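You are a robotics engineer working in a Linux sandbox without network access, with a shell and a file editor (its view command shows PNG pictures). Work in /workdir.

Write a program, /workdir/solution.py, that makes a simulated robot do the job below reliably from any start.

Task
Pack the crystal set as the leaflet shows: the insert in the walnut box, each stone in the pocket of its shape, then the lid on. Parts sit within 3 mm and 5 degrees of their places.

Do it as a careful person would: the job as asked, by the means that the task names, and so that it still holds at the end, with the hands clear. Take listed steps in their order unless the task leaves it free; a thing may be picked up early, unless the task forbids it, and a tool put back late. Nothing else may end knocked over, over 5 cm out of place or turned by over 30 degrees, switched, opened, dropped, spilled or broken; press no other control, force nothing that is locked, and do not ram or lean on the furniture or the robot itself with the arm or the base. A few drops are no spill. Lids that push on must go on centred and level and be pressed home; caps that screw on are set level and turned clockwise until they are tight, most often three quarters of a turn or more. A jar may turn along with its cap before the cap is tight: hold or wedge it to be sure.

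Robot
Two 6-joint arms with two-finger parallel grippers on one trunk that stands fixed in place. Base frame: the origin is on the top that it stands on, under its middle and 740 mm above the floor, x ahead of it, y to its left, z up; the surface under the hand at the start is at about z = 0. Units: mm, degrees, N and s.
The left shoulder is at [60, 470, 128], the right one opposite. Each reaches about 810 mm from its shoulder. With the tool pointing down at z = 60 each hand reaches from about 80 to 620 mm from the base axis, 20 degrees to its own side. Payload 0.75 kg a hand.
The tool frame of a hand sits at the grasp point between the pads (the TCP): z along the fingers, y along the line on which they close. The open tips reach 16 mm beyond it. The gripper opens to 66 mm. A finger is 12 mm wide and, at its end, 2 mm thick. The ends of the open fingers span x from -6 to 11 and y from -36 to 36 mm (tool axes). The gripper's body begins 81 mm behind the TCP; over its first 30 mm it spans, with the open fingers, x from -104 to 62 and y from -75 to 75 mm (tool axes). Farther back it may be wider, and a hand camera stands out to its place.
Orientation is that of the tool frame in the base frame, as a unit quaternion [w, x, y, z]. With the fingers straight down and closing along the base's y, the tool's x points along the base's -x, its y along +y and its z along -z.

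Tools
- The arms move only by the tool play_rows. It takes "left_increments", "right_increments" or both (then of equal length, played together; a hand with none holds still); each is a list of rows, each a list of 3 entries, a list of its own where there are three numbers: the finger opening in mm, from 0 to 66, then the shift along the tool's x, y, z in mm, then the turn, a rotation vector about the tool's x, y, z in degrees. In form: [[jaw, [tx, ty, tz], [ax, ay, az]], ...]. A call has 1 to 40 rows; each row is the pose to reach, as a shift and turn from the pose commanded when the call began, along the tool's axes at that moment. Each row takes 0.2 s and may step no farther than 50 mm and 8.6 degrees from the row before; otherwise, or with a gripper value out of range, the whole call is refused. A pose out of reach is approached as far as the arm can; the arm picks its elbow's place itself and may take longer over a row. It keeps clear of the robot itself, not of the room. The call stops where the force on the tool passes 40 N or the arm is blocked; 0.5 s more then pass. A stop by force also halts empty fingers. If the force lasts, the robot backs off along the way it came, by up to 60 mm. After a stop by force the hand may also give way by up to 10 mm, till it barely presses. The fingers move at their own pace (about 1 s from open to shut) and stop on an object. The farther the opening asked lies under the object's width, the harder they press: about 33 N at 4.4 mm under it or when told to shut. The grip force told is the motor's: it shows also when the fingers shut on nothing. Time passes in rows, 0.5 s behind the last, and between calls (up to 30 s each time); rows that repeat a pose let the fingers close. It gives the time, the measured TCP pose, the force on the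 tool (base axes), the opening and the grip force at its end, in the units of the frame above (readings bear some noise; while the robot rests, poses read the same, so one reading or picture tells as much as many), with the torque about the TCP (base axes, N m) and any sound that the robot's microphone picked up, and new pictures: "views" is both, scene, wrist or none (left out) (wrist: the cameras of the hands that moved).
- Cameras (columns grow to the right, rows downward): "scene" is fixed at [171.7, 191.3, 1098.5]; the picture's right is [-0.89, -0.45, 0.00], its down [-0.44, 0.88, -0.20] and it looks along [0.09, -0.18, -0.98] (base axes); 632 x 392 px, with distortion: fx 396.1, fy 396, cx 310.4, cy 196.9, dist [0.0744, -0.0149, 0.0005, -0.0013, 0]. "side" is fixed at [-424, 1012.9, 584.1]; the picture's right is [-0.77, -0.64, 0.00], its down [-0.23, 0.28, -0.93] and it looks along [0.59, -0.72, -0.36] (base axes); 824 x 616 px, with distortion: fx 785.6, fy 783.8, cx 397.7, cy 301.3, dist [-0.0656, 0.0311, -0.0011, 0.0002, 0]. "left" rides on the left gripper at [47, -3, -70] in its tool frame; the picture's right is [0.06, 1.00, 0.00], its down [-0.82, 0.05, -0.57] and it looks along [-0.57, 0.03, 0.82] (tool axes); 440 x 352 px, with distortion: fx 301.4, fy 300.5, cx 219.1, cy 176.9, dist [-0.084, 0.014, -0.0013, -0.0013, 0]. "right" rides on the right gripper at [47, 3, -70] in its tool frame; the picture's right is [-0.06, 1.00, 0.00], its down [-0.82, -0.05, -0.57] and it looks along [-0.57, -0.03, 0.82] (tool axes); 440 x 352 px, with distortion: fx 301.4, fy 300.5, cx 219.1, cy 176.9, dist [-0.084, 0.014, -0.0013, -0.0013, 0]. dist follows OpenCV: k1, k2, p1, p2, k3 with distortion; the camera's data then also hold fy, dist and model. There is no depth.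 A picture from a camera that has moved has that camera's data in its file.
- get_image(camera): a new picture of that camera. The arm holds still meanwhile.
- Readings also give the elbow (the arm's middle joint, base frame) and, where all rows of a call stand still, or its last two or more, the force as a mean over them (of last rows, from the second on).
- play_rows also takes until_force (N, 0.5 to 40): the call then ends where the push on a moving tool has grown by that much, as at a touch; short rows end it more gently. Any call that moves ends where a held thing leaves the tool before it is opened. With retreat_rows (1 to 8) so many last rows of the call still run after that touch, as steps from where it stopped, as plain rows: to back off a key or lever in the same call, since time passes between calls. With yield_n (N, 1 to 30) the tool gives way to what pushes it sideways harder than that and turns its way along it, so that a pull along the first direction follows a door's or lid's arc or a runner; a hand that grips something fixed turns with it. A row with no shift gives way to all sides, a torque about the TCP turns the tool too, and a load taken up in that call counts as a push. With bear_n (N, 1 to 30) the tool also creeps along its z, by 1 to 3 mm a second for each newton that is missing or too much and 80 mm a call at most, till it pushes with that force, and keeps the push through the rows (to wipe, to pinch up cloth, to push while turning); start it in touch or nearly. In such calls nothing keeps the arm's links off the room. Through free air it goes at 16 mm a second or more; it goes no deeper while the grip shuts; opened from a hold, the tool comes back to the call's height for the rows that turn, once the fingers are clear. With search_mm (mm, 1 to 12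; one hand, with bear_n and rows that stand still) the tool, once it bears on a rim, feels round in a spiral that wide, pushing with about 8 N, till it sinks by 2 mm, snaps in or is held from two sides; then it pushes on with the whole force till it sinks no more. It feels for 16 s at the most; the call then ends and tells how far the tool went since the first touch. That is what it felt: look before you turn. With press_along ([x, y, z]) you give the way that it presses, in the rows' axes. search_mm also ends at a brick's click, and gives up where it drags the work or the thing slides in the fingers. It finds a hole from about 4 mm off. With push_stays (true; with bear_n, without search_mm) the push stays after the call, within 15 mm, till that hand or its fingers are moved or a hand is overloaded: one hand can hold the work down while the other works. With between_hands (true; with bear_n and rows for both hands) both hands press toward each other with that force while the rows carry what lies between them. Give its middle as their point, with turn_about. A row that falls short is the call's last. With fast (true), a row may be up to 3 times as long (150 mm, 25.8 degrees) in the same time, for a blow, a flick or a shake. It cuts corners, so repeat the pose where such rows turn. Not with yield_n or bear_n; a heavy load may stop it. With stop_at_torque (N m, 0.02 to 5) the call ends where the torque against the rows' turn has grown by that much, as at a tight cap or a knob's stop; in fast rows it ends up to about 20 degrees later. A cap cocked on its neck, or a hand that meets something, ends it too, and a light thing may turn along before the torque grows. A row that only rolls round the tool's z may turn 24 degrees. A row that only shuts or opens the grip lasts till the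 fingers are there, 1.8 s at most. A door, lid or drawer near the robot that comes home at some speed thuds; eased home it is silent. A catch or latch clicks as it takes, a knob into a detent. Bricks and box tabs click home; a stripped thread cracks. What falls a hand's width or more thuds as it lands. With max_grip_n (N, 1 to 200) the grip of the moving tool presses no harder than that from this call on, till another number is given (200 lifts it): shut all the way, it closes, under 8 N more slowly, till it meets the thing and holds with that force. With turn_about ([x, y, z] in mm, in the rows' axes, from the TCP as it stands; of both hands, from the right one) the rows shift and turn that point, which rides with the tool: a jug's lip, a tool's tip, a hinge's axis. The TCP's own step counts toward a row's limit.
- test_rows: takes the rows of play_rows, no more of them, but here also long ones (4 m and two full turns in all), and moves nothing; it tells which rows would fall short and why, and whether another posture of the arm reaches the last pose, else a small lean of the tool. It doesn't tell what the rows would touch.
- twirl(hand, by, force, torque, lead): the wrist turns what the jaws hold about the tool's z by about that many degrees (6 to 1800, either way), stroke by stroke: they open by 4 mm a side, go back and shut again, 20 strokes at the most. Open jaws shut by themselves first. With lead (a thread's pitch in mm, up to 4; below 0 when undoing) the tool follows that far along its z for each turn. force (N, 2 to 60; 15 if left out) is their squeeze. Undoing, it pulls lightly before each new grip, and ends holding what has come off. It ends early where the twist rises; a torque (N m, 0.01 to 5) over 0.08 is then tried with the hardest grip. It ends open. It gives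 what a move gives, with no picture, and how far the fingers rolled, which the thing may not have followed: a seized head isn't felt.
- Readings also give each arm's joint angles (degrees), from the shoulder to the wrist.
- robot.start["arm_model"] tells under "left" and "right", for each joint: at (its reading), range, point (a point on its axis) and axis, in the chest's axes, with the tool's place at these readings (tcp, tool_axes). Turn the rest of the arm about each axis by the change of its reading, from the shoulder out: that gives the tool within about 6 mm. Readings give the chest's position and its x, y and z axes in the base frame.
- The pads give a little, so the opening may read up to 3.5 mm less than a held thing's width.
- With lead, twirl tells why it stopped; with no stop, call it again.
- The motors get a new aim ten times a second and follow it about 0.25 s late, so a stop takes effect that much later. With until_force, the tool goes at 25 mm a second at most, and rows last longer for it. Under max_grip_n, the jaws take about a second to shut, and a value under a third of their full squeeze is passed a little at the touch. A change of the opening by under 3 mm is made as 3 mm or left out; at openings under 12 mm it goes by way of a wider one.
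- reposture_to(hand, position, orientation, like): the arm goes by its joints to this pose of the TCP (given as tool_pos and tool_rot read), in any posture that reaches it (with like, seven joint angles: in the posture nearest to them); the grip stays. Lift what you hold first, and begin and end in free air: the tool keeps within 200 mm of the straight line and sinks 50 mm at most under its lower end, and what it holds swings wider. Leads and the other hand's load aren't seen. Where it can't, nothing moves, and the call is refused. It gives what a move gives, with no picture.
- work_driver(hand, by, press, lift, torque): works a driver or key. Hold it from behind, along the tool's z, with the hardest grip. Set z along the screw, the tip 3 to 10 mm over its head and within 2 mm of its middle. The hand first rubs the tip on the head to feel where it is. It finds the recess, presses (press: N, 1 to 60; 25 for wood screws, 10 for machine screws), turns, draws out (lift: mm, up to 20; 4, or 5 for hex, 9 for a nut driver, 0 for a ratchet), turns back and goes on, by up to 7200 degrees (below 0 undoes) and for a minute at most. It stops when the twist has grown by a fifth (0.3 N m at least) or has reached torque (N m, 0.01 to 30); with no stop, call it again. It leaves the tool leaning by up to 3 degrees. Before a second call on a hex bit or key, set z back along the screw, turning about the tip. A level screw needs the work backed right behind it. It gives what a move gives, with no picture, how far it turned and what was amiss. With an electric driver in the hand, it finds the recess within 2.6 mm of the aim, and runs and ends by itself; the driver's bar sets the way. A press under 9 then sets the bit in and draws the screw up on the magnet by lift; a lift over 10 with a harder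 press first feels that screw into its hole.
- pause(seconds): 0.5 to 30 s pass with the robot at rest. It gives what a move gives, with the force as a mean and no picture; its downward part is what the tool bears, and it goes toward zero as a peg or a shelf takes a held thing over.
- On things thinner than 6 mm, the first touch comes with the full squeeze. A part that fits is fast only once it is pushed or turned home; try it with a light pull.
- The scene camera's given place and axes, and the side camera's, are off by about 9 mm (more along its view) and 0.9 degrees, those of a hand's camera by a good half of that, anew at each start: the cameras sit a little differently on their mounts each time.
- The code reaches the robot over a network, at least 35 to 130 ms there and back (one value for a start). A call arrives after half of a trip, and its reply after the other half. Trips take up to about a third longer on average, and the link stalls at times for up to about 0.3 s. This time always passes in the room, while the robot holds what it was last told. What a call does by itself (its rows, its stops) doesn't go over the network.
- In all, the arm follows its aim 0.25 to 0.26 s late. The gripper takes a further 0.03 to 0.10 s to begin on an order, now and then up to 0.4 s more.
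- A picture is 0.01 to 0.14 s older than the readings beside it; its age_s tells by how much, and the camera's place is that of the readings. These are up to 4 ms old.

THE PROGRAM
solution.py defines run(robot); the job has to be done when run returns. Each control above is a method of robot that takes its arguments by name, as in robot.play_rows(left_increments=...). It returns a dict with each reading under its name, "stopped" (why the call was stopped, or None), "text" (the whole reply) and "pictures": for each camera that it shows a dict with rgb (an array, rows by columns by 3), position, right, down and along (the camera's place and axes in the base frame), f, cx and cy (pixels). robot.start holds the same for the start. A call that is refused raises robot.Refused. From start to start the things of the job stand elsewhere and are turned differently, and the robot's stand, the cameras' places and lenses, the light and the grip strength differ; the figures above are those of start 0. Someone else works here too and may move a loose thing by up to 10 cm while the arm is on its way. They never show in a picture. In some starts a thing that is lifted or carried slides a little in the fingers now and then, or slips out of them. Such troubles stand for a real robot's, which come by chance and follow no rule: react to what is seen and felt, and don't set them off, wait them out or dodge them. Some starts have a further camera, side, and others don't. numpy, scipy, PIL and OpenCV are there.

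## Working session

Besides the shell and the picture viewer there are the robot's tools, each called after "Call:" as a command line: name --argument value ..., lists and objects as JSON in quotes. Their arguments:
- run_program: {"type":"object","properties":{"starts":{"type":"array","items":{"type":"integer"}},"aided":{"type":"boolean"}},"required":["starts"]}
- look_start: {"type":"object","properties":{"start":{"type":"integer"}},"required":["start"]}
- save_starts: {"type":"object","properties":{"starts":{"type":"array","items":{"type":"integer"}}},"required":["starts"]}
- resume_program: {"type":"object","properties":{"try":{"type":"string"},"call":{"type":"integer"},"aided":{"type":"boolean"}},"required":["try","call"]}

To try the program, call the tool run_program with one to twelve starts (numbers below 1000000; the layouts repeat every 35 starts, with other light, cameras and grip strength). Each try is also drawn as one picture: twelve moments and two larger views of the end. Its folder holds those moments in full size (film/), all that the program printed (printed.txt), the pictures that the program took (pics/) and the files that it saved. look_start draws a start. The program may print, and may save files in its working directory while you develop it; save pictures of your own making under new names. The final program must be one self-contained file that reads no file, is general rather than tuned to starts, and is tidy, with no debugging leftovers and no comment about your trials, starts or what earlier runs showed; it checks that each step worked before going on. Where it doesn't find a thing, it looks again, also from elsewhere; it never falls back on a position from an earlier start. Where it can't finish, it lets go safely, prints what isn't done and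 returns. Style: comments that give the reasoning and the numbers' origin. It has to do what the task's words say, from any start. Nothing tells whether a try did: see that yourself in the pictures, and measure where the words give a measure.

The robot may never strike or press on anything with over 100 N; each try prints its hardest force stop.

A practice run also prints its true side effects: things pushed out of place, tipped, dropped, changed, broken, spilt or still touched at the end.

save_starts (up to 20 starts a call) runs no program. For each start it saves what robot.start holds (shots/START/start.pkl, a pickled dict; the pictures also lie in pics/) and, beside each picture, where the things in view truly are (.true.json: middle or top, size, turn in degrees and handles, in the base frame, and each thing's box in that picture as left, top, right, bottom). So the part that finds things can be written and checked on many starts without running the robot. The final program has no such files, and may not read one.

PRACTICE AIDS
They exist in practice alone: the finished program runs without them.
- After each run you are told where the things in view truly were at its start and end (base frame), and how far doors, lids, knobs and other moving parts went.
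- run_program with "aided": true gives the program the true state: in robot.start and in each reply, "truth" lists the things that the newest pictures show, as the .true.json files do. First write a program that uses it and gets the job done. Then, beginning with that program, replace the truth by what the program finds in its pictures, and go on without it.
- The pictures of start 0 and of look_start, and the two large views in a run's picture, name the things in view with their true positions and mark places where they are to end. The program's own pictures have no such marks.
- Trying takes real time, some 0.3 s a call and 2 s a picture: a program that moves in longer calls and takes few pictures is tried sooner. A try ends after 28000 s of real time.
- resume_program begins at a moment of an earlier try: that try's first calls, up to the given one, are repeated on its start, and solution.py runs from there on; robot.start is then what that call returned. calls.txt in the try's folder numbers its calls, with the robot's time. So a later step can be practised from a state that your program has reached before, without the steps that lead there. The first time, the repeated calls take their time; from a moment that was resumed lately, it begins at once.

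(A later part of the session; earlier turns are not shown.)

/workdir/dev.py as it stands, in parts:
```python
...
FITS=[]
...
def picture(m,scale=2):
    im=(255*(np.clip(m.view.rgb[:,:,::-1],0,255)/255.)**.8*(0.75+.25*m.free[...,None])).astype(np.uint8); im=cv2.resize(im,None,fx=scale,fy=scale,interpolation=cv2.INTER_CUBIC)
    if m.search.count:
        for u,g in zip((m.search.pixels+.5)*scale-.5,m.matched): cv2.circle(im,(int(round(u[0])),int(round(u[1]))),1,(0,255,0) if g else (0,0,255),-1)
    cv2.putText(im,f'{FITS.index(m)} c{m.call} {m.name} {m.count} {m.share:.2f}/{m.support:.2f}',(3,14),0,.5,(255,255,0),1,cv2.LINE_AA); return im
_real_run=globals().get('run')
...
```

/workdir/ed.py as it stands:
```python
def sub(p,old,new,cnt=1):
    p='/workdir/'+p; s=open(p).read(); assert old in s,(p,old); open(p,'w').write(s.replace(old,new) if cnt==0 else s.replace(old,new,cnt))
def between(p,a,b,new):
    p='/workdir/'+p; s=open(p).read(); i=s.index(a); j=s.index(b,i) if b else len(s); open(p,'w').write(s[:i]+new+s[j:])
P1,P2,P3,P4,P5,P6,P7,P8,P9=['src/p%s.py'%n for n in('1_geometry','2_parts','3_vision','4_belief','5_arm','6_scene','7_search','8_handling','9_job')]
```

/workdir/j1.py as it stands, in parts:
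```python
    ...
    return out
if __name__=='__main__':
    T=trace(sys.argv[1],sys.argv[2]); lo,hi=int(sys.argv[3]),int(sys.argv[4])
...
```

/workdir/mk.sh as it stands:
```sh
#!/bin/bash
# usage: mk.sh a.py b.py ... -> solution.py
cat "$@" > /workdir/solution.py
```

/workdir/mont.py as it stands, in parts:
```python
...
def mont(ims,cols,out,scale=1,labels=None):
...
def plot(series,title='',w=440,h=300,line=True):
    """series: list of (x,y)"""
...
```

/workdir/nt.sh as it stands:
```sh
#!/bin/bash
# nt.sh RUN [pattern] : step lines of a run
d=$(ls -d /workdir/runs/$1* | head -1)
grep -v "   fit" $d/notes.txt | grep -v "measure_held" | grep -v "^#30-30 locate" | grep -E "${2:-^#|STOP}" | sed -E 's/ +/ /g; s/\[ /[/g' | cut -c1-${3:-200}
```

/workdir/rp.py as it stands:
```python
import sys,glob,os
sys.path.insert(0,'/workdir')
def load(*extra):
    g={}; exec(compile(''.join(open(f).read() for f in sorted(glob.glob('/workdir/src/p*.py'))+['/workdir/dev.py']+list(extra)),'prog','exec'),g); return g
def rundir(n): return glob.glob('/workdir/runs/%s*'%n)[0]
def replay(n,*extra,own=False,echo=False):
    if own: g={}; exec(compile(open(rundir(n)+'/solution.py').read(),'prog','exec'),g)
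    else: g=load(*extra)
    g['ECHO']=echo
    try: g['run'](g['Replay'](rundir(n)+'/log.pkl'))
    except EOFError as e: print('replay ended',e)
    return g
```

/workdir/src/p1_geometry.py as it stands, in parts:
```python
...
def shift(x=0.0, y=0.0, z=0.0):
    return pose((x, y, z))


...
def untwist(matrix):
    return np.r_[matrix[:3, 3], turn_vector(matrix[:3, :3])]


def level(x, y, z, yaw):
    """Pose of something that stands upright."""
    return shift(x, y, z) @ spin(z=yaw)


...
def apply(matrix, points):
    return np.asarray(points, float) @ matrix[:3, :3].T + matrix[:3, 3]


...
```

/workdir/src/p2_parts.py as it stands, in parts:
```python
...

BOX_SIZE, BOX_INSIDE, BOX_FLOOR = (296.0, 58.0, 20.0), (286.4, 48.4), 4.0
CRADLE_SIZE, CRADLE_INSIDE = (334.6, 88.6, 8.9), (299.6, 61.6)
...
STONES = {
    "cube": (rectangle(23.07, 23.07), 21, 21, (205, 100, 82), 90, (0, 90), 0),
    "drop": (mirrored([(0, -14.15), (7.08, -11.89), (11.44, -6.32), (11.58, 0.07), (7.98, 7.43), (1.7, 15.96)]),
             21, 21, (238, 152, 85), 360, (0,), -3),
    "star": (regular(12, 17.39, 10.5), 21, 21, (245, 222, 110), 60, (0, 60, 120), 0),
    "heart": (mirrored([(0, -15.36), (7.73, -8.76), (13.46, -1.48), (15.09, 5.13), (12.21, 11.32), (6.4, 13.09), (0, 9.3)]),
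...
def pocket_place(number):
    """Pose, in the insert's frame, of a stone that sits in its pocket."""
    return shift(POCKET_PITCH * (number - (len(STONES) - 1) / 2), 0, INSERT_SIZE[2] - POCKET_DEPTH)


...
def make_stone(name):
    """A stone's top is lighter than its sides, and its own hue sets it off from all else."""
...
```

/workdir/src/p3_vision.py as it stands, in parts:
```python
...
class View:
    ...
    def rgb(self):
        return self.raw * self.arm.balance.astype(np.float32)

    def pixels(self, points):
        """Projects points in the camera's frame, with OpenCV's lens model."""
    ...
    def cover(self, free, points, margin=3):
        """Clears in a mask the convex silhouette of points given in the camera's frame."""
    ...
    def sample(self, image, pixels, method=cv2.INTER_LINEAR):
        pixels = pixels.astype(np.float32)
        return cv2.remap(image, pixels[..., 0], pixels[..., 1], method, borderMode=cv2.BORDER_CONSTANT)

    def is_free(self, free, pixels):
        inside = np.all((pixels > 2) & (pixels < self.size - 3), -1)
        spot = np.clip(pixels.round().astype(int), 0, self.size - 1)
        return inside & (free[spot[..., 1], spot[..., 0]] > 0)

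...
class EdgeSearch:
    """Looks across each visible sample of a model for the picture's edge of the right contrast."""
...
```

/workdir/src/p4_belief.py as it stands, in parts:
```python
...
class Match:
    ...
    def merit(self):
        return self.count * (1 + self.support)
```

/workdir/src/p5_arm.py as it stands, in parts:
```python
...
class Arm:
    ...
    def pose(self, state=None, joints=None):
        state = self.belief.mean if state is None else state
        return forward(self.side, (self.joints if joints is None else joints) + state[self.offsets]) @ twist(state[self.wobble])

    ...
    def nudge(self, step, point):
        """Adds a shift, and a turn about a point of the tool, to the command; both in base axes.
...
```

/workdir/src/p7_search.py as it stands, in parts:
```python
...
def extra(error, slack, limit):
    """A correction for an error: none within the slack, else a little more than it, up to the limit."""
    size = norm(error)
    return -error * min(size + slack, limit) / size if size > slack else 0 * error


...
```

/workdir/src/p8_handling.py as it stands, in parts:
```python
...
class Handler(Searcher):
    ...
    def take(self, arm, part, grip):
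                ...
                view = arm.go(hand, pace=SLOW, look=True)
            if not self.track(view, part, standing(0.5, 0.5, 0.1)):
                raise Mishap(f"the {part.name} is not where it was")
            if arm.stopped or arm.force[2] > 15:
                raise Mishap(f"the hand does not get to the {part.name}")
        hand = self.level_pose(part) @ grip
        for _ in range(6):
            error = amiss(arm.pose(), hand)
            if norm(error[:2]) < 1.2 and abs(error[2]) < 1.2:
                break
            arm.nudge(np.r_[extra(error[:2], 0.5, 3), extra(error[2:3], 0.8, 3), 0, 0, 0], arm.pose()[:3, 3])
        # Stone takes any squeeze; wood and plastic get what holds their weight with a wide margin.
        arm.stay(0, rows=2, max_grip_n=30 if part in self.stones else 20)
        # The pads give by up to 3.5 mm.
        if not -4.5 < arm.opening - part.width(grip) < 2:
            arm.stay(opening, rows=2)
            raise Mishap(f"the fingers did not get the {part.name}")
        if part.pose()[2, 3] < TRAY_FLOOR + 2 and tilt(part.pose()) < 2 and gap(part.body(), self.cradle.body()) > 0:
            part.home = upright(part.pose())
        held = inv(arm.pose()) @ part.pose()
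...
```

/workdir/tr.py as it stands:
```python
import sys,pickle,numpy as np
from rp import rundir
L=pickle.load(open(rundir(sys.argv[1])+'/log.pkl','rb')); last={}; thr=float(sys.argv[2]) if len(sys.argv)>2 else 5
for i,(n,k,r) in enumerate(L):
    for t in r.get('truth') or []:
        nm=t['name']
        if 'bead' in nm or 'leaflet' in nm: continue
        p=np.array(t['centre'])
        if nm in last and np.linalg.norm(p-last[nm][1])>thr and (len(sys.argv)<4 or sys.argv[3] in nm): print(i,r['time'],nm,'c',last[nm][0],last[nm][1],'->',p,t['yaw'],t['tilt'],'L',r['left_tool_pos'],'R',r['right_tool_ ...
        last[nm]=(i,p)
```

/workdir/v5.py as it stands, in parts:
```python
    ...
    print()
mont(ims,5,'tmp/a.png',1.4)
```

```bash
cd /workdir; ./nt.sh 012 | head -30; ./nt.sh 012 "^ +n" | sed -n 1,60p | cut -c1-130
```

```text
#30-35 take left insert w 46.5 grip [0.] off [-0.71 0.09 -2.8 0.18 -0.23 -0.12] at [375.25 214.94 0.08]
#40-49 lower insert [0.17 -1.73 9.51 -0.26 -0.2 -0.38] [-1.2 2.7 12.3] ('true', [274.0, 9.0, 25.0], -90.0, 0, [13.0, 36.0])
#52-54 measure insert [1.19 0.18 9.92 0.21 0.26 -0.4 ] ('true', [274.0, 9.0, 24.0], -90.0, 0, [13.0, 36.0])
#54-72 press insert -20.0 ('true', [275.0, 8.0, 17.0], -90.0, 0, [6.0, 28.0])
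#72-73 measure insert [1.31 0.68 2.67 0.5 0.02 0.01] ('true', [275.0, 8.0, 17.0], -90.0, 0, [6.0, 28.0])
#73-88 press insert -20.0 ('true', [275.0, 8.0, 17.0], -90.0, 0, [6.0, 28.0])
#88-90 measure insert [1.01 0.7 2.51 0.31 -0.01 0.05] ('true', [275.0, 8.0, 17.0], -90.0, 0, [6.0, 28.0])
#90-104 press insert 20.0 ('true', [275.0, 8.0, 17.0], -90.0, 0, [6.0, 28.0])
#104-106 measure insert [0.65 0.64 2.42 0.18 0.03 0.07] ('true', [275.0, 8.0, 17.0], -90.0, 0, [6.0, 28.0])
#106-121 press insert -20.0 ('true', [276.0, 8.0, 17.0], -90.0, 0, [6.0, 28.0])
#121-123 measure insert [0.3 1.06 2.53 -0.21 0.07 0.15] ('true', [276.0, 8.0, 17.0], -90.0, 0, [6.0, 28.0])
#123-138 press insert -20.0 ('true', [276.0, 8.0, 17.0], -90.0, 0, [6.0, 28.0])
#140-140 locate insert False [278.43 5.41 6.95] -90.9
#141-141 locate insert False [278.43 5.41 6.95] -90.9
#141-141 locate insert False [278.43 5.41 6.95] -90.9
#143-143 locate insert False [278.43 5.41 6.95] -90.9
#143-143 locate insert False [278.43 5.41 6.95] -90.9
#145-145 locate insert True [280.44 6.13 0.17] -90.32
#145-148 take !! Mishap('the insert is not where it was')
#151-151 locate insert False [280.44 6.13 0.17] -90.32
#152-152 locate insert False [280.44 6.13 0.17] -90.32
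#152-152 locate insert False [280.44 6.13 0.17] -90.32
#154-154 locate insert False [280.44 6.13 0.17] -90.32
#154-154 locate insert False [280.44 6.13 0.17] -90.32
#156-156 locate insert True [280.33 5.94 0.15] -90.35
#156-159 take !! Mishap('the insert is not where it was')
#162-162 locate insert False [280.33 5.94 0.15] -90.35
#163-163 locate insert False [280.33 5.94 0.15] -90.35
#163-163 locate insert False [280.33 5.94 0.15] -90.35
#165-165 locate insert False [280.33 5.94 0.15] -90.35
 n33 e [-0.73 -0.9 2.22 0.07 0.17 -0.22] F [0.6 -0.3 2.3] spot step [1. 1.3 -3. 0. 0. 0. ]
 n40 e [0.07 -0.25 22.15 0.2 -0.02 0.19] F [0.9 -1.8 0.7] spot 0 step [0. -0. -2.4 0. -0. -0.2]
 n41 e [0.07 -0.39 19.44 0.22 -0.02 0.19] F [0.8 -0.5 1.1] spot 0 step [-0.1 0.7 -2.2 0. -0. -0.2]
 n42 e [-0.44 0.79 16.12 0.27 0.02 0.02] F [0.3 -1.2 1.6] spot 0 step [0.6 -1.1 -2.1 0. 0. 0. ]
 n43 e [-0.96 1.1 13.78 0.5 0.15 -0.25] F [-1.2 2.4 0.7] spot 0 step [0. 0. -2.5 0. 0. 0. ]
 n44 e [-0.8 0.76 12.89 0.48 0.13 -0.38] F [-0.8 1.5 4.3] spot 0 step [0. 0. -2.5 0. 0. 0. ]
 n45 e [-0.41 -0.06 11.95 0.25 0.02 -0.44] F [1.2 -0.3 3.9] spot 0 step [0. 0. -2.5 0. 0. 0. ]
 n46 e [-0.24 -0.54 11.48 0.07 -0.05 -0.34] F [-0.1 0. 7.9] spot 0 step [0. 0. -2.5 0. 0. 0. ]
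 n47 e [-0.41 -1.11 11. -0.05 -0.11 -0.4 ] F [-0.3 0.8 9.7] spot 0 step [0. 0. -2.4 0. 0. 0. ]
 n48 e [0.07 -1.92 10.22 -0.22 -0.22 -0.41] F [0.1 2.9 11.7] spot 0 step [0. 0. -1.6 0. 0. 0. ]
 n56 e [-0.84 -1.25 5.07 0.13 -0.2 -0.31] F [0.9 0.1 0.8] spot step [0.8 1.2 -3. 0. 0. 0. ]
 n57 e [-0.8 -0.05 1.22 0.26 -0.15 -0.27] F [0.4 -1. 1.7] spot step [1.5 0.1 -3. 0. 0. 0. ]
 n58 e [-0.5 -0.11 0.54 0.22 -0.16 -0.25] F [-1. 1.3 7. ] spot step [-0. -0. -3. 0. 0. 0.]
 n59 e [-0.01 -0.77 0.23 0.05 -0.27 -0.25] F [-1.4 2. 11.5] spot step [0. 0. -3. 0. 0. 0.]
 n60 e [0.02 -0.66 -0.75 -0.04 -0.29 -0.23] F [-2.7 3.7 15. ] spot step [0. -0. -3. 0. 0. 0.]
 n61 e [-0.02 -0.23 -2.31 -0.08 -0.35 -0.23] F [-4. 5. 14.3] spot step [-0. -0. -3. 0. 0. 0.]
 n62 e [0.13 -0.27 -3.58 -0.22 -0.38 -0.26] F [-3.1 5.7 14.3] spot step [0. -0. -3. 0. 0. 0.]
 n63 e [0.32 -0.25 -4.64 -0.31 -0.44 -0.25] F [-3.2 7.3 19.7] spot step [0. -0. -3. 0. 0. 0.]
 n64 e [0.37 -0.35 -4.91 -0.36 -0.5 -0.34] F [-3.4 8.2 22.7] spot step [0. -0. -2.7 0. 0. 0. ]
 n65 e [0.69 -0.68 -5.9 -0.6 -0.58 -0.49] F [-3.8 6.7 20.7] spot step [-0. 0. -3. 0. 0. 0.]
 n66 e [0.69 -0.85 -6.77 -0.74 -0.62 -0.48] F [-3.9 9.7 29.4] spot step [-0. 0. -0.9 0. 0. 0. ]
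 n67 e [0.67 -0.81 -6.7 -0.75 -0.62 -0.48] F [-4.2 9.2 29.4] spot step [-0. 0. -0.9 0. 0. 0. ]
 n68 e [0.75 -0.8 -6.7 -0.75 -0.63 -0.48] F [-5.3 11.9 28.4] spot step [-0. 0. -1.2 0. 0. 0. ]
 n69 e [0.75 -0.8 -6.69 -0.75 -0.63 -0.48] F [-6.3 13. 30.5] spot step [-0. 0. -0.6 0. 0. 0. ]
 n75 e [-1.28 -1.38 4.73 0.08 -0.12 -0.17] F [1. -1.2 0.9] spot step [1. 1.1 -3. 0. 0. 0. ]
 n76 e [-0.97 -0.5 1.84 0.02 -0.13 -0.04] F [0.2 -1.6 1.8] spot step [1.3 0.7 -3. 0. 0. 0. ]
 n77 e [-0.07 -0.28 0.42 -0.03 -0.14 0.03] F [-1.2 -0.7 8.4] spot step [-0. -0. -3. 0. 0. 0.]
 n78 e [0.04 -0.31 0.3 -0.06 -0.16 0.03] F [-2.5 1.9 14.3] spot step [0. -0. -3. 0. 0. 0.]
 n79 e [0.45 -0.38 0.31 -0.13 -0.21 -0.04] F [-2.3 2.5 18.6] spot step [0. -0. -3. 0. 0. 0.]
 n80 e [0.41 -0.48 0.41 -0.26 -0.3 -0.27] F [-2.1 4.6 20.2] spot step [0. -0. -3. 0. 0. 0.]
 n81 e [0.54 -0.48 0.39 -0.33 -0.24 -0.34] F [-3.9 7.5 25.4] spot step [-0. 0. -2. 0. 0. 0.]
 n82 e [0.59 -0.47 0.46 -0.6 -0.39 -0.5 ] F [-4.5 7.9 26.6] spot step [-0. 0. -1.7 0. 0. 0. ]
 n83 e [0.62 -0.46 0.46 -0.61 -0.38 -0.55] F [-4.4 10.4 26.4] spot step [-0. 0. -1.7 0. 0. 0. ]
 n84 e [0.72 -0.49 0.43 -0.64 -0.4 -0.55] F [-6.1 11.3 29.8] spot step [-0. 0. -0.8 0. 0. 0. ]
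 n85 e [0.74 -0.59 0.48 -0.69 -0.4 -0.57] F [-5.6 11.8 28.7] spot step [-0. 0. -1.1 0. 0. 0. ]
 n92 e [-1.04 -1.05 4.26 0.04 0.02 -0.18] F [0.4 0.3 1.4] spot step [1.1 1.1 -3. 0. 0. 0. ]
 n93 e [-1.39 -0.13 0.39 0.09 0.03 -0.17] F [0.8 -1.7 5. ] spot step [0. 0. -3. 0. 0. 0.]
 n94 e [-1.31 -0.12 0.39 0.08 0.03 -0.16] F [-0.2 2.2 7.7] spot step [0. 0. -3. 0. 0. 0.]
 n95 e [-1.3 -0.12 0.4 0.08 0.03 -0.16] F [-1. 2.1 14. ] spot step [0. 0. -3. 0. 0. 0.]
 n96 e [-0.85 -0.13 0.44 -0.06 0. -0.31] F [-1.9 4.7 18.1] spot step [0. 0. -3. 0. 0. 0.]
 n97 e [-0.87 -0.05 0.49 -0.14 -0.04 -0.4 ] F [-3.1 5.8 20.6] spot step [0. 0. -3. 0. 0. 0.]
 n98 e [-0.41 0.07 0.6 -0.32 -0.16 -0.38] F [-4.6 7.2 23.1] spot step [-0. 0. -2.7 0. 0. 0. ]
 n99 e [-0.39 0.07 0.66 -0.39 -0.2 -0.47] F [-4.9 10.1 25.2] spot step [-0. 0. -2.2 0. 0. 0. ]
 n100 e [-0.37 0.05 0.72 -0.72 -0.35 -0.46] F [-3.8 9.7 28.2] spot step [-0. 0. -1.4 0. 0. 0. ]
 n101 e [-0.37 0.05 0.72 -0.72 -0.35 -0.46] F [-5.1 13.8 26.6] spot step [-0. 0. -1.8 0. 0. 0. ]
 n108 e [-2.69 -0.56 4.28 0.24 -0.04 -0.23] F [-0.3 0. 1.3] spot step [1.5 0.3 -3. 0. 0. 0. ]
 n109 e [-1.54 -1.16 2.4 0.11 -0.12 -0.15] F [0.3 0.2 1.6] spot step [1.2 0.9 -3. 0. 0. 0. ]
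 n110 e [-0.85 -0.96 0.5 0.04 -0.1 -0.22] F [-0.6 -0.7 13.1] spot step [0. 0. -3. 0. 0. 0.]
 n111 e [-0.8 -0.87 0.49 0.03 -0.11 -0.31] F [-1.5 2.6 17. ] spot step [0. 0. -3. 0. 0. 0.]
 n112 e [-0.71 -0.92 0.53 -0.1 -0.15 -0.43] F [-3.1 4. 20.2] spot step [0. 0. -3. 0. 0. 0.]
 n113 e [-0.65 -0.93 0.56 -0.21 -0.21 -0.48] F [-3. 5.7 21.8] spot step [0. 0. -3. 0. 0. 0.]
 n114 e [-0.47 -0.9 0.61 -0.35 -0.29 -0.47] F [-4.1 7.5 24.9] spot step [0. 0. -2.2 0. 0. 0. ]
 n115 e [-0.5 -0.87 0.6 -0.43 -0.34 -0.6 ] F [-4. 9.1 26.6] spot step [0. 0. -1.8 0. 0. 0. ]
 n116 e [-0.4 -0.9 0.63 -0.48 -0.36 -0.65] F [-5.3 10. 28.7] spot step [0. 0. -1.2 0. 0. 0. ]
 n117 e [-0.42 -0.96 0.59 -0.5 -0.4 -0.73] F [-5.6 9.6 29.2] spot step [0. 0. -1.1 0. 0. 0. ]
 n118 e [-0.31 -0.95 0.64 -0.57 -0.39 -0.76] F [-6.7 10.4 30.7] spot step [0. 0. -0.7 0. 0. 0. ]
 n125 e [-1.98 -2.07 4.52 -0.05 -0.04 -0.25] F [0.5 -0.5 2.3] spot step [1. 1.1 -3. 0. 0. 0. ]
 n126 e [-0.92 -0.67 1.46 -0.06 -0.05 -0.06] F [0.3 0.1 2. ] spot step [1.2 0.9 -3. 0. 0. 0. ]
 n127 e [-0.16 -0.36 0.24 -0.08 -0.04 -0.12] F [-0.2 -1. 11. ] spot step [-0. -0. -3. 0. 0. 0.]
 n128 e [-0.04 -0.44 0.3 -0.13 -0.03 -0.19] F [-1.3 1.6 16.4] spot step [-0. -0. -3. 0. 0. 0.]
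```

View /workdir/runs/012_start0/film.png

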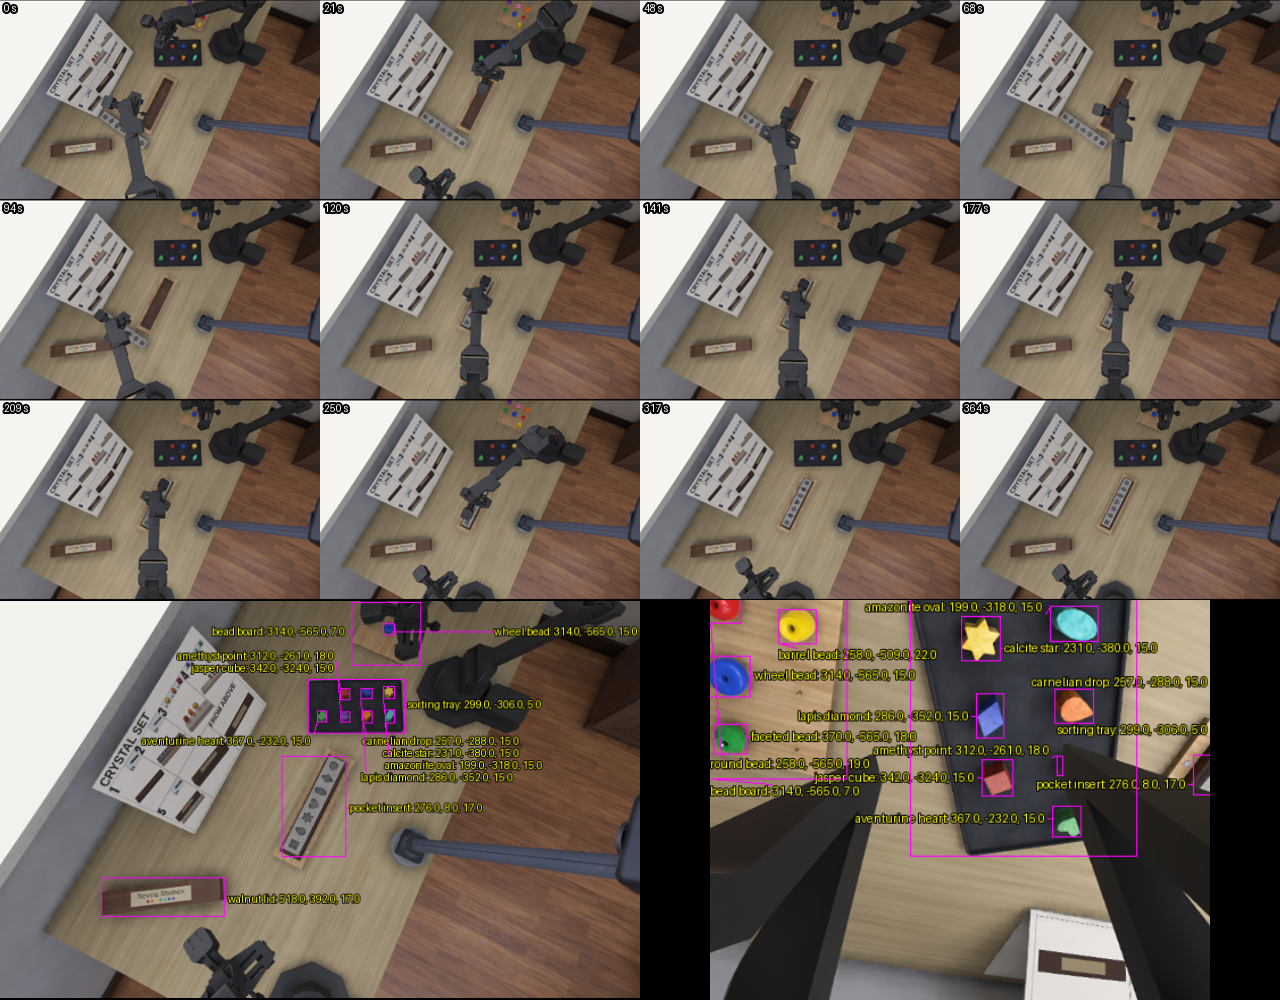

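```bash
cd /workdir && cat > tmp/fl.py <<'E'
import sys; sys.path.insert(0,'/workdir')
from rp import *
import numpy as np, cv2
from mont import *
g=replay('012',own=True); globals().update({k:v for k,v in g.items() if not k.startswith('__')})
seen={}
for m in FITS:
    if m.name=='cradle' and m.call<=30 and m.count>150 and m.share>.8: seen[id(m.view)]=m
S=[]
for m in seen.values():
    cam=inv(m.placed)[:3,3]
    if abs(cam[1])<70: continue
    y=-np.sign(cam[1])*24.2
    zs=np.arange(-2,22,0.25); xs=np.arange(-130,130,2.)
    P=np.stack([*np.meshgrid(xs,zs)],-1); P=np.stack([P[...,0],0*P[...,0]+y,P[...,1]],-1)
    px=m.view.pixels(apply(m.placed,P)); ok=m.view.is_free(m.view.free,px).all(0)
    I=m.view.sample(m.view.rgb,px,cv2.INTER_CUBIC).mean(2)[:,ok].mean(1)
    d=np.gradient(I); k=np.argmax(abs(d[8:48]))+8
    print(m.call,cam.round(),ok.sum(),'edge z',zs[k],d[k].round(2)); S.append((zs,I))
cv2.imwrite('tmp/a.png',plot(S,'inner wall',700,400))
E
python tmp/fl.py
```

```text
the insert is not seen to sit in its place; looking again
the insert is not where it was; looking again
the insert is not where it was; looking again
the insert is not where it was; looking again
the insert is not where it was; looking again
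Stopped: the insert would not go into its place. Not packed: insert, cube, drop, star, heart, oval, diamond, amethyst, lid.
calls 184 pics 65 real 21 sim 364.2
30 [149.  82. 275.] 86 edge z 5.25 -1.6
30 [  82. -114.  256.] 89 edge z 6.0 -1.7
30 [-155.   73.  280.] 111 edge z 5.75 -0.65
30 [ -68. -109.  260.] 94 edge z 5.75 -1.1
```

```bash
cd /workdir
python - <<'E'
from ed import *
sub(P2,"(286.4, 48.4), 4.0","(286.4, 48.4), 6.0")
sub(P8,'''            if norm(error[:2]) < 1.2 and abs(error[2]) < 1.2:
                break
            arm.nudge(np.r_[extra(error[:2], 0.5, 3), extra(error[2:3], 0.8, 3), 0, 0, 0], arm.pose()[:3, 3])
''','''            if norm(error[:2]) < 1.2 and -2 < error[2] < 1.8:
                break
            arm.nudge(np.r_[extra(error[:2], 0.5, 3), 0.5 * extra(error[2:3], 1, 4), 0, 0, 0], arm.pose()[:3, 3])
''')
E
./mk.sh src/p*.py dev.py
```

```text
(no output)
```

Call:
run_program --starts '[0]' --aided true

```text
start 0: the program ran to its end; ended at 677 s after 366 calls; force stops 0; side effects: none; picture: runs/013_start0/film.png
truly, at the start (base frame, mm): pocket insert middle [369.0, 217.0, 11.0], turned -8.0 degrees; jasper cube middle [342.0, -324.0, 15.0], turned -48.0 degrees; carnelian drop middle [257.0, -288.0, 15.0], turned 7.0 degrees; calcite star middle [231.0, -380.0, 15.0], turned -53.0 degrees; aventurine heart middle [367.0, -232.0, 15.0], turned -98.0 degrees; amazonite oval middle [199.0, -318.0, 15.0], turned -3.0 degrees; lapis diamond middle [286.0, -352.0, 15.0], turned -88.0 degrees; amethyst point middle [312.0, -261.0, 18.0], turned -43.0 degrees; walnut lid middle [518.0, 392.0, 17.0], turned -147.0 degrees; sorting tray middle [299.0, -306.0, 5.0], turned -63.0 degrees; walnut box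 middle [274.0, 10.0, 10.0], turned -90.0 degrees; leaflet middle [628.0, 10.0, 133.0], turned -90.0 degrees; barrel bead middle [258.0, -509.0, 22.0], turned -90.0 degrees; faceted bead middle [370.0, -565.0, 18.0], turned -90.0 degrees; wheel bead middle [314.0, -565.0, 15.0], turned -90.0 degrees; bead board middle [314.0, -565.0, 7.0], turned -90.0 degrees
truly, at the end (base frame, mm): pocket insert middle [276.0, 9.0, 17.0], turned -90.0 degrees; jasper cube middle [275.0, 130.0, 29.0], turned 0.0 degrees; carnelian drop middle [276.0, 89.0, 29.0], turned -90.0 degrees; calcite star middle [275.0, 49.0, 29.0], turned -30.0 degrees; aventurine heart middle [275.0, 10.0, 29.0], turned -90.0 degrees; amazonite oval middle [275.0, -31.0, 29.0], turned -90.0 degrees; lapis diamond middle [275.0, -71.0, 29.0], turned -89.0 degrees; amethyst point middle [276.0, -111.0, 33.0], turned -30.0 degrees; walnut lid middle [276.0, 9.0, 37.0], turned -90.0 degrees; barrel bead middle [258.0, -509.0, 22.0], turned -90.0 degrees; sorting tray middle [300.0, -306.0, 5.0], turned -63.0 degrees; round bead middle [258.0, -565.0, 19.0], turned -90.0 degrees; wheel bead middle [314.0, -565.0, 15.0], turned -90.0 degrees; bead board middle [314.0, -565.0, 7.0], turned -90.0 degrees; faceted bead middle [370.0, -565.0, 18.0], turned -90.0 degrees; wheel bead middle [258.0, -621.0, 15.0], turned -90.0 degrees
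the cube is not where it was; looking again
the drop cannot be made out in the hand; looking again
the drop cannot be made out in the hand while it is put back
The set is packed.
calls 367 pics 146 real 552 sim 676.7
```

```bash
cd /workdir && cp -r src src_old2
./nt.sh 013 | sed "s/'true', //" | cut -c1-170; python tr.py 013 4 drop | cut -c1-150 | head -20
```

```text
#30-35 take left insert w 46.5 grip [0.] off [-0.88 0.03 -0.05 0.04 -0.13 -0.21] at [374.95 214.89 0.03]
#40-51 lower insert [1.14 -1.94 4.99 -0.7 -0.28 0.01] [-3.5 4.1 12.3] ([275.0, 8.0, 22.0], -90.0, 1, [9.0, 35.0])
#54-56 measure insert [1.29 2.53 5.29 0.22 -0.69 -0.11] ([275.0, 8.0, 22.0], -90.0, 1, [9.0, 35.0])
#56-82 press insert 100.0 ([275.0, 8.0, 18.0], -90.0, 1, [6.0, 31.0])
#82-84 measure insert [0.84 2.64 1.75 -0.17 0.53 -0.1 ] ([275.0, 8.0, 18.0], -90.0, 1, [6.0, 31.0])
#84-99 press insert -100.0 ([276.0, 8.0, 17.0], -90.0, 0, [6.0, 28.0])
#99-101 measure insert [0.46 1.4 0.48 -0.06 0.04 0.24] ([276.0, 8.0, 17.0], -90.0, 0, [6.0, 28.0])
#101-107 take right cube w 19.8 grip [0.] off [-0.35 0.03 0.7 0.04 -0. -0.28] at [342.3 -328.14 3.02]
#107-117 set_down cube [0.67 -2.93 -0.1 -0. 0. 1.24]
#117-120 take !! Mishap('the cube is not where it was')
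#123-123 locate cube True [121.59 -75.14 -0.01] 5.58
#123-135 take left cube w 19.8 grip [0.] off [1.74 0.09 3.98 0.21 -0.78 0.19] at [121.74 -76.61 -0.35]
#139-148 lower cube [-0.59 -0.13 -3.45 -0.12 0.12 0.34] [-0.3 1.1 3.9] ([275.0, 129.0, 30.0], 0.0, 0, [19.0, 40.0])
#151-152 measure cube [-0.17 0.98 -2.67 3.45 -1.39 0.4 ] ([275.0, 129.0, 30.0], 0.0, 0, [19.0, 40.0])
#152-158 take right drop w 19.8 grip [0.] off [0.13 0.02 0.25 0.09 -0.06 0.23] at [257.23 -292.39 4.04]
#158-161 set_down !! Mishap('the drop cannot be made out in the hand')
#161-162 set_down !! Mishap('the drop cannot be made out in the hand')
#164-164 locate drop True [180.47 -43.2 -0. ] 160.79
#164-169 take left drop w 19.8 grip [0.] off [0.63 0.13 0.85 0.26 -0.26 0.09] at [180.74 -44.32 -0.05]
#174-184 lower drop [0.45 -0.63 -2.25 -0.19 -0.42 -0.18] [1.3 -1.1 7.9] ([276.0, 87.0, 30.0], -90.0, 1, [19.0, 41.0])
#187-189 measure drop [0.83 -0.87 -0.92 -2.04 -0.38 -0.22] ([276.0, 87.0, 30.0], -90.0, 0, [19.0, 40.0])
#189-195 take right star w 29.4 grip [0.] off [-0.2 0.15 0.87 0.31 -0.16 -0.11] at [230.41 -383.26 3.27]
#200-209 lower star [-0.29 0.41 -2.96 0.27 -0.19 0.19] [0.7 5.5 0.8] ([274.0, 47.0, 30.0], -30.0, 1, [19.0, 41.0])
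#212-214 measure star [-0.58 -0.33 -2.49 -0.84 1.29 -0.06] ([275.0, 47.0, 30.0], -30.0, 0, [19.0, 40.0])
#214-220 take right heart w 26.4 grip [0.] off [0.7 0.02 -0.52 0.04 -0.01 -0.01] at [368.7 -236.8 3.07]
#224-232 lower heart [-0.89 1.4 -3.21 0.04 0.26 -0.09] [0. 0.5 9.1] ([275.0, 10.0, 30.0], -90.0, 0, [19.0, 40.0])
#235-238 measure heart [-1.05 1.14 -2.04 4.49 3.22 1.31] ([275.0, 10.0, 29.0], -90.0, 0, [19.0, 40.0])
#238-243 take right oval w 17.5 grip [0.] off [0.2 -0.14 0.25 -0.29 0.03 0.17] at [199.45 -319.79 3.72]
#247-256 lower oval [0.11 0.44 -2.76 0.16 0.23 0.2 ] [0.2 1.5 6.9] ([275.0, -29.0, 30.0], -90.0, 0, [19.0, 40.0])
#259-261 measure oval [1.79 -0.94 -2. -1.93 -4.51 0.48] ([275.0, -30.0, 29.0], -90.0, 0, [19.0, 40.0])
#261-266 take right diamond w 18.5 grip [0.] off [0.24 0.03 -0.38 0.07 0.12 0.16] at [286.53 -356.32 3.12]
#270-281 lower diamond [0.67 1.36 -3.47 0.33 -0.3 0.53] [1.1 1. 1.3] ([275.0, -70.0, 30.0], -89.0, 2, [19.0, 41.0])
#284-286 measure diamond [-1.01 1.01 -2.13 2.85 3.55 1.3 ] ([275.0, -71.0, 29.0], -89.0, 0, [19.0, 40.0])
#286-291 take right amethyst w 20.5 grip [0.] off [-0.17 0.01 -0.91 0.04 -0.02 0.14] at [313.3 -264.06 4.25]
#295-301 lower amethyst [1.23 0.43 1.65 -0.05 0.26 0.11] [-1. 0. 1.7] ([276.0, -110.0, 35.0], -30.0, 1, [21.0, 50.0])
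#304-306 measure amethyst [-0.02 -0.8 0.25 -1.38 3.03 -0.42] ([276.0, -111.0, 33.0], -30.0, 0, [19.0, 47.0])
#308-308 locate lid False None None
#309-309 locate lid False None None
#309-309 locate lid False None None
#311-311 locate lid False None None
#311-311 locate lid False None None
#313-313 locate lid False None None
#313-313 locate lid False None None
#316-316 locate lid False None None
#316-316 locate lid False None None
#317-317 locate lid False None None
#317-317 locate lid False None None
#319-319 locate lid False None None
#319-319 locate lid False None None
#321-321 locate lid False None None
#321-321 locate lid False None None
#324-324 locate lid False None None
#324-324 locate lid False None None
#325-325 locate lid False None None
#325-325 locate lid False None None
#327-327 locate lid False None None
#327-327 locate lid False None None
#329-329 locate lid False None None
#329-329 locate lid False None None
#330-330 locate lid False None None
#330-330 locate lid False None None
#331-331 locate lid False None None
#331-331 locate lid False None None
#333-333 locate lid False None None
#333-333 locate lid False None None
#335-335 locate lid True [524.08 387.56 0.07] -147.7
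#335-342 take left lid w 57.4 grip [0.] off [0.17 0.23 -1.32 0.4 0.76 -0.2 ] at [523.05 387.84 0.24]
#348-356 lower lid [-0.1 -1.1 0.08 0.18 -0.05 0.04] [-1.2 3. 11.7] ([276.0, 9.0, 37.0], -90.0, 0, [20.0, 54.0])
#359-365 measure lid [0.72 0.01 0.42 0.16 0.2 -0.04] ([276.0, 9.0, 37.0], -90.0, 0, [20.0, 54.0])
159 287.7 carnelian drop c 158 [ 257. -288.   15.] -> [ 257. -288.   64.] 7.0 0 L [231.4, 409.7, 222.1] R [254.8, -291.6, 81.7]
160 292.3 carnelian drop c 159 [ 257. -288.   64.] -> [ 212. -125.   63.] 106.0 2 L [231.3, 409.7, 222.3] R [213.7, -120.5, 81.1]
161 296.2 carnelian drop c 160 [ 212. -125.   63.] -> [185.   0.  61.] -180.0 1 L [231.2, 409.8, 222.5] R [180.8, 9.2, 80.0]
163 298.5 carnelian drop c 162 [185.   0.  63.] -> [185.  -1.  75.] -180.0 2 L [231.1, 409.8, 222.6] R [180.0, 8.2, 93.8]
164 300.5 carnelian drop c 163 [185.  -1.  75.] -> [177. -42.  11.] 162.0 0 L [230.8, 409.7, 222.8] R [163.4, -51.5, 195.6]
170 316.2 carnelian drop c 169 [178. -42.  11.] -> [177. -41.  56.] 161.0 2 L [183.2, -35.3, 71.8] R [236.0, -392.2, 222.6]
171 320.8 carnelian drop c 170 [177. -41.  56.] -> [265.  76.  61.] -99.0 1 L [270.2, 81.7, 77.0] R [235.8, -392.3, 222.6]
172 322.1 carnelian drop c 171 [265.  76.  61.] -> [273.  87.  62.] -90.0 1 L [278.4, 93.1, 77.0] R [235.7, -392.3, 222.6]
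173 323.1 carnelian drop c 172 [273.  87.  62.] -> [277.  88.  56.] -90.0 1 L [281.5, 93.4, 71.5] R [235.7, -392.5, 222.4]
174 324.4 carnelian drop c 173 [277.  88.  56.] -> [275.  87.  49.] -90.0 1 L [279.9, 92.3, 64.9] R [235.7, -392.5, 222.4]
```

```bash
cd /workdir && cat > fp.py <<'E'
"""fp.py RUN name call[,call..] [own] [crop] : last fit of that part at each call -> tmp/a.png"""
import sys,pickle,os
from rp import *
from mont import *
def crop(g,m,size=70,scale=4,dots=True):
    c=m.view.pixels(g['apply'](m.placed,[[0,0,15]]))[0]
    im=g['picture'](m,scale) if dots else cv2.resize(np.clip(m.view.rgb[:,:,::-1],0,255).astype(np.uint8),None,fx=scale,fy=scale,interpolation=cv2.INTER_CUBIC)
    im=cv2.copyMakeBorder(im,400,400,400,400,0); x,y=(np.clip(c,0,m.view.size)*scale).astype(int)+400; h=size*scale//2
    im=im[y-h:y+h,x-h:x+h].copy(); cv2.putText(im,f'c{m.call} {m.name} {m.count} {m.share:.2f}/{m.support:.2f}',(3,14),0,.45,(255,255,0),1,cv2.LINE_AA); return im
if __name__=='__main__':
    g=replay(sys.argv[1],own='own' in sys.argv); ims=[]
    for item in sys.argv[2].split(';'):
        name,calls=item.split(':')
        for c in map(int,calls.split(',')):
            ms=[m for m in g['FITS'] if m.name==name and m.call==c]
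            if not ms: print('none',name,c); continue
            m=max(ms,key=lambda m:m.merit())
            ims+= [crop(g,m,110,3),crop(g,m,110,3,False)] if 'crop' in sys.argv else [g['picture'](m,1 if 'small' in sys.argv else 2)]
    mont(ims,4 if 'crop' in sys.argv else 3 if 'small' in sys.argv else 2,'tmp/a.png')
E
python fp.py 013 "drop:159,161;heart:224,235,238;cube:151" own crop >/dev/null; grep -E "c(159|161|162) r drop" runs/013_start0/notes.txt | cut -c1-110 | head -8
```

```text
   fit367 c159 r drop n=56 sh=1.00/1.00 su=0.4 [-0.03  0.04 -0.43  0.07  0.09  0.04]
   fit368 c161 r drop n=37 sh=0.66/0.26 su=1.2 [-0.01 -0.12 -0.31 -0.19 -0.08 -0.04]
   fit369 c161 r drop n=37 sh=0.66/0.26 su=1.2 [-0.01 -0.11 -0.3  -0.18 -0.04 -0.01]
   fit370 c161 r drop n=37 sh=0.66/0.01 su=0.5 [-0.02 -0.5  -1.21  0.73 -0.27  0.32]
   fit371 c161 r drop n=37 sh=0.66/0.01 su=0.4 [-0.02 -0.47 -1.1   0.52 -0.56  0.27]
   fit372 c161 r drop n=37 sh=0.66/0.01 su=0.4 [-0.02 -0.47 -1.04  0.36 -0.49  0.3 ]
   fit373 c161 r drop n=37 sh=0.66/0.01 su=0.4 [-0.02 -0.49 -1.13  0.53 -0.54  0.32]
   fit374 c161 r drop n=37 sh=0.66/0.01 su=0.5 [-0.01 -0.5  -1.18  0.6  -0.43  0.33]
```

View /workdir/tmp/a.png

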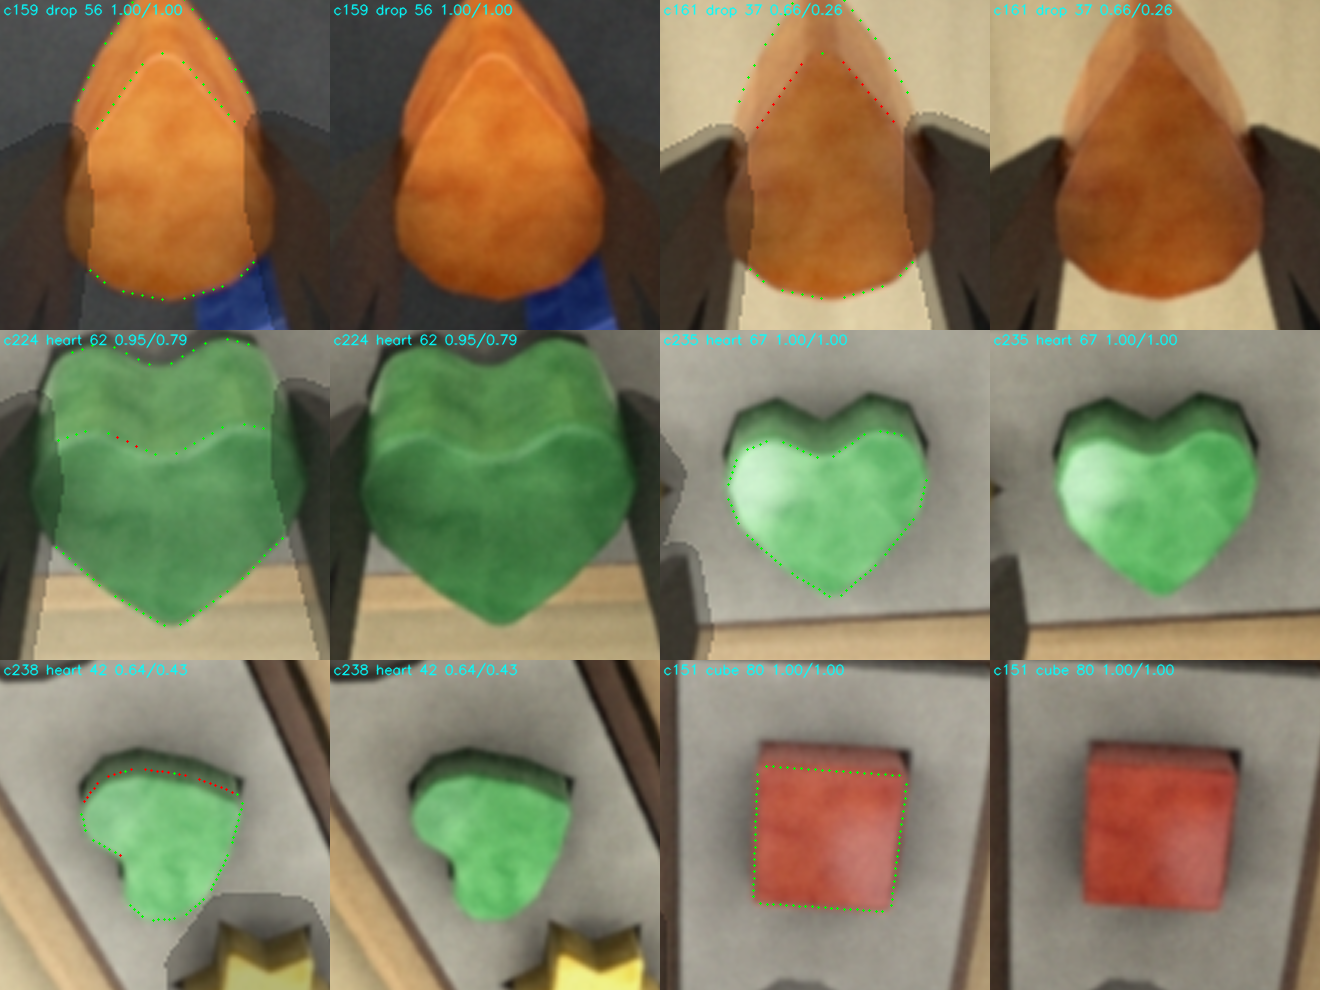

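```bash
cd /workdir && cat > tmp/bev.py <<'E'
import sys; sys.path.insert(0,'/workdir')
from rp import *
import numpy as np, cv2, pickle, io, contextlib
with contextlib.redirect_stdout(io.StringIO()): g=replay('013',own=True)
globals().update({k:v for k,v in g.items() if not k.startswith('__')})
done=dict(cube=151,drop=187,star=212,heart=235,oval=259,diamond=284,amethyst=304)
ins={}
for m in FITS:
    if m.name=='insert' and 150<m.call<308 and m.share>.85 and m.count>100: ins[m.call]=m
def classes(S,placed):
    sight=inv(placed)[:3,3]-S.edges['at']; f=(sight*S.edges['normal']).sum(1)>0
    top=S.edges['at'][:,2]>3
    return np.where(top,np.where(f,1,0),2)
def solve_all(obs,n,cols):
    A=[];b=[];w=[]
    for k,S,placed in obs:
        c=classes(S,placed); out=(S.slopes[:,:3]*S.edges['normal']).sum(1)
        R=np.zeros((S.count,3*n+len(cols))); R[:,3*k:3*k+3]=S.slopes[:,[0,1,5]]
        for j,(cl,kind) in enumerate(cols): R[:,3*n+j]=(c==cl)*(out if kind=='o' else S.slopes[:,2])
        A.append(R);b.append(S.offsets);w.append(S.weights)
    A=np.vstack(A);b=np.concatenate(b);w=np.concatenate(w);x=np.zeros(A.shape[1])
    for t in (3,2,1,.7,.5,.5):
        ww=w/(1+((b-A@x)/t)**2)**2; H=A.T@(ww[:,None]*A)+1e-3*np.eye(len(x)); x=solve(H,A.T@(ww*b))
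    return x,np.sqrt(np.diag(inv(H)))*.4,len(b)
for k,name in enumerate(STONES):
    st=make_stone(name); E=st.edges[st.edges['at'][:,2]>1]
    P=pocket_place(k)@shift(z=-1)
    for it in range(3):
        obs=[]
        for c,m in ins.items():
            if c<done[name]: continue
            free=m.view.free.copy(); placed=m.placed@P
            for k2,n2 in enumerate(STONES):
                if k2!=k and c>=done[n2]-12:
                    pl=m.placed@pocket_place(k2)
                    if norm(pl[:3,3])<norm(placed[:3,3]): m.view.cover(free,apply(pl,make_stone(n2).corners))
            S=EdgeSearch(m.view,m.view.rgb,free,E,placed,3)
            if S.count>30: obs.append((0,S,placed))
        x,s,n=solve_all(obs,1,[(0,'o'),(0,'z'),(1,'o'),(1,'z')])
        P=P@level(x[0],x[1],0,x[2])
    print(name,len(obs),n,'pose',untwist(inv(pocket_place(k))@P)[[0,1,5]],'avert o,z; facing o,z',x[3:],s[3:])
E
python tmp/bev.py
```

```text
cube 11 714 pose [-0.47 -0.86 -0.17] avert o,z; facing o,z [-0.13 -0.27 -0.74 -0.69] [0.02 0.05 0.03 0.07]
drop 10 530 pose [ 0.71 -0.16  0.05] avert o,z; facing o,z [-0.05  0.06 -0.13  0.  ] [0.04 0.07 0.04 0.07]
star 11 703 pose [ 0.88 -0.38 -0.01] avert o,z; facing o,z [-0.03 -0.15 -0.29 -0.14] [0.03 0.06 0.04 0.07]
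heart 9 552 pose [-0.2   0.03  0.6 ] avert o,z; facing o,z [-0.13 -0.28 -0.72 -0.68] [0.02 0.06 0.05 0.1 ]
oval 5 281 pose [ 0.4  -0.65  0.16] avert o,z; facing o,z [-0.22 -0.12 -0.4  -0.16] [0.04 0.1  0.05 0.12]
diamond 3 228 pose [ 0.23 -0.55  1.15] avert o,z; facing o,z [-0.07 -0.24 -0.81 -0.54] [0.04 0.14 0.07 0.21]
amethyst 1 66 pose [-0.48  1.06  0.2 ] avert o,z; facing o,z [-0.15 -0.05 -0.01  0.05] [0.67 8.6  0.66 8.6 ]
```

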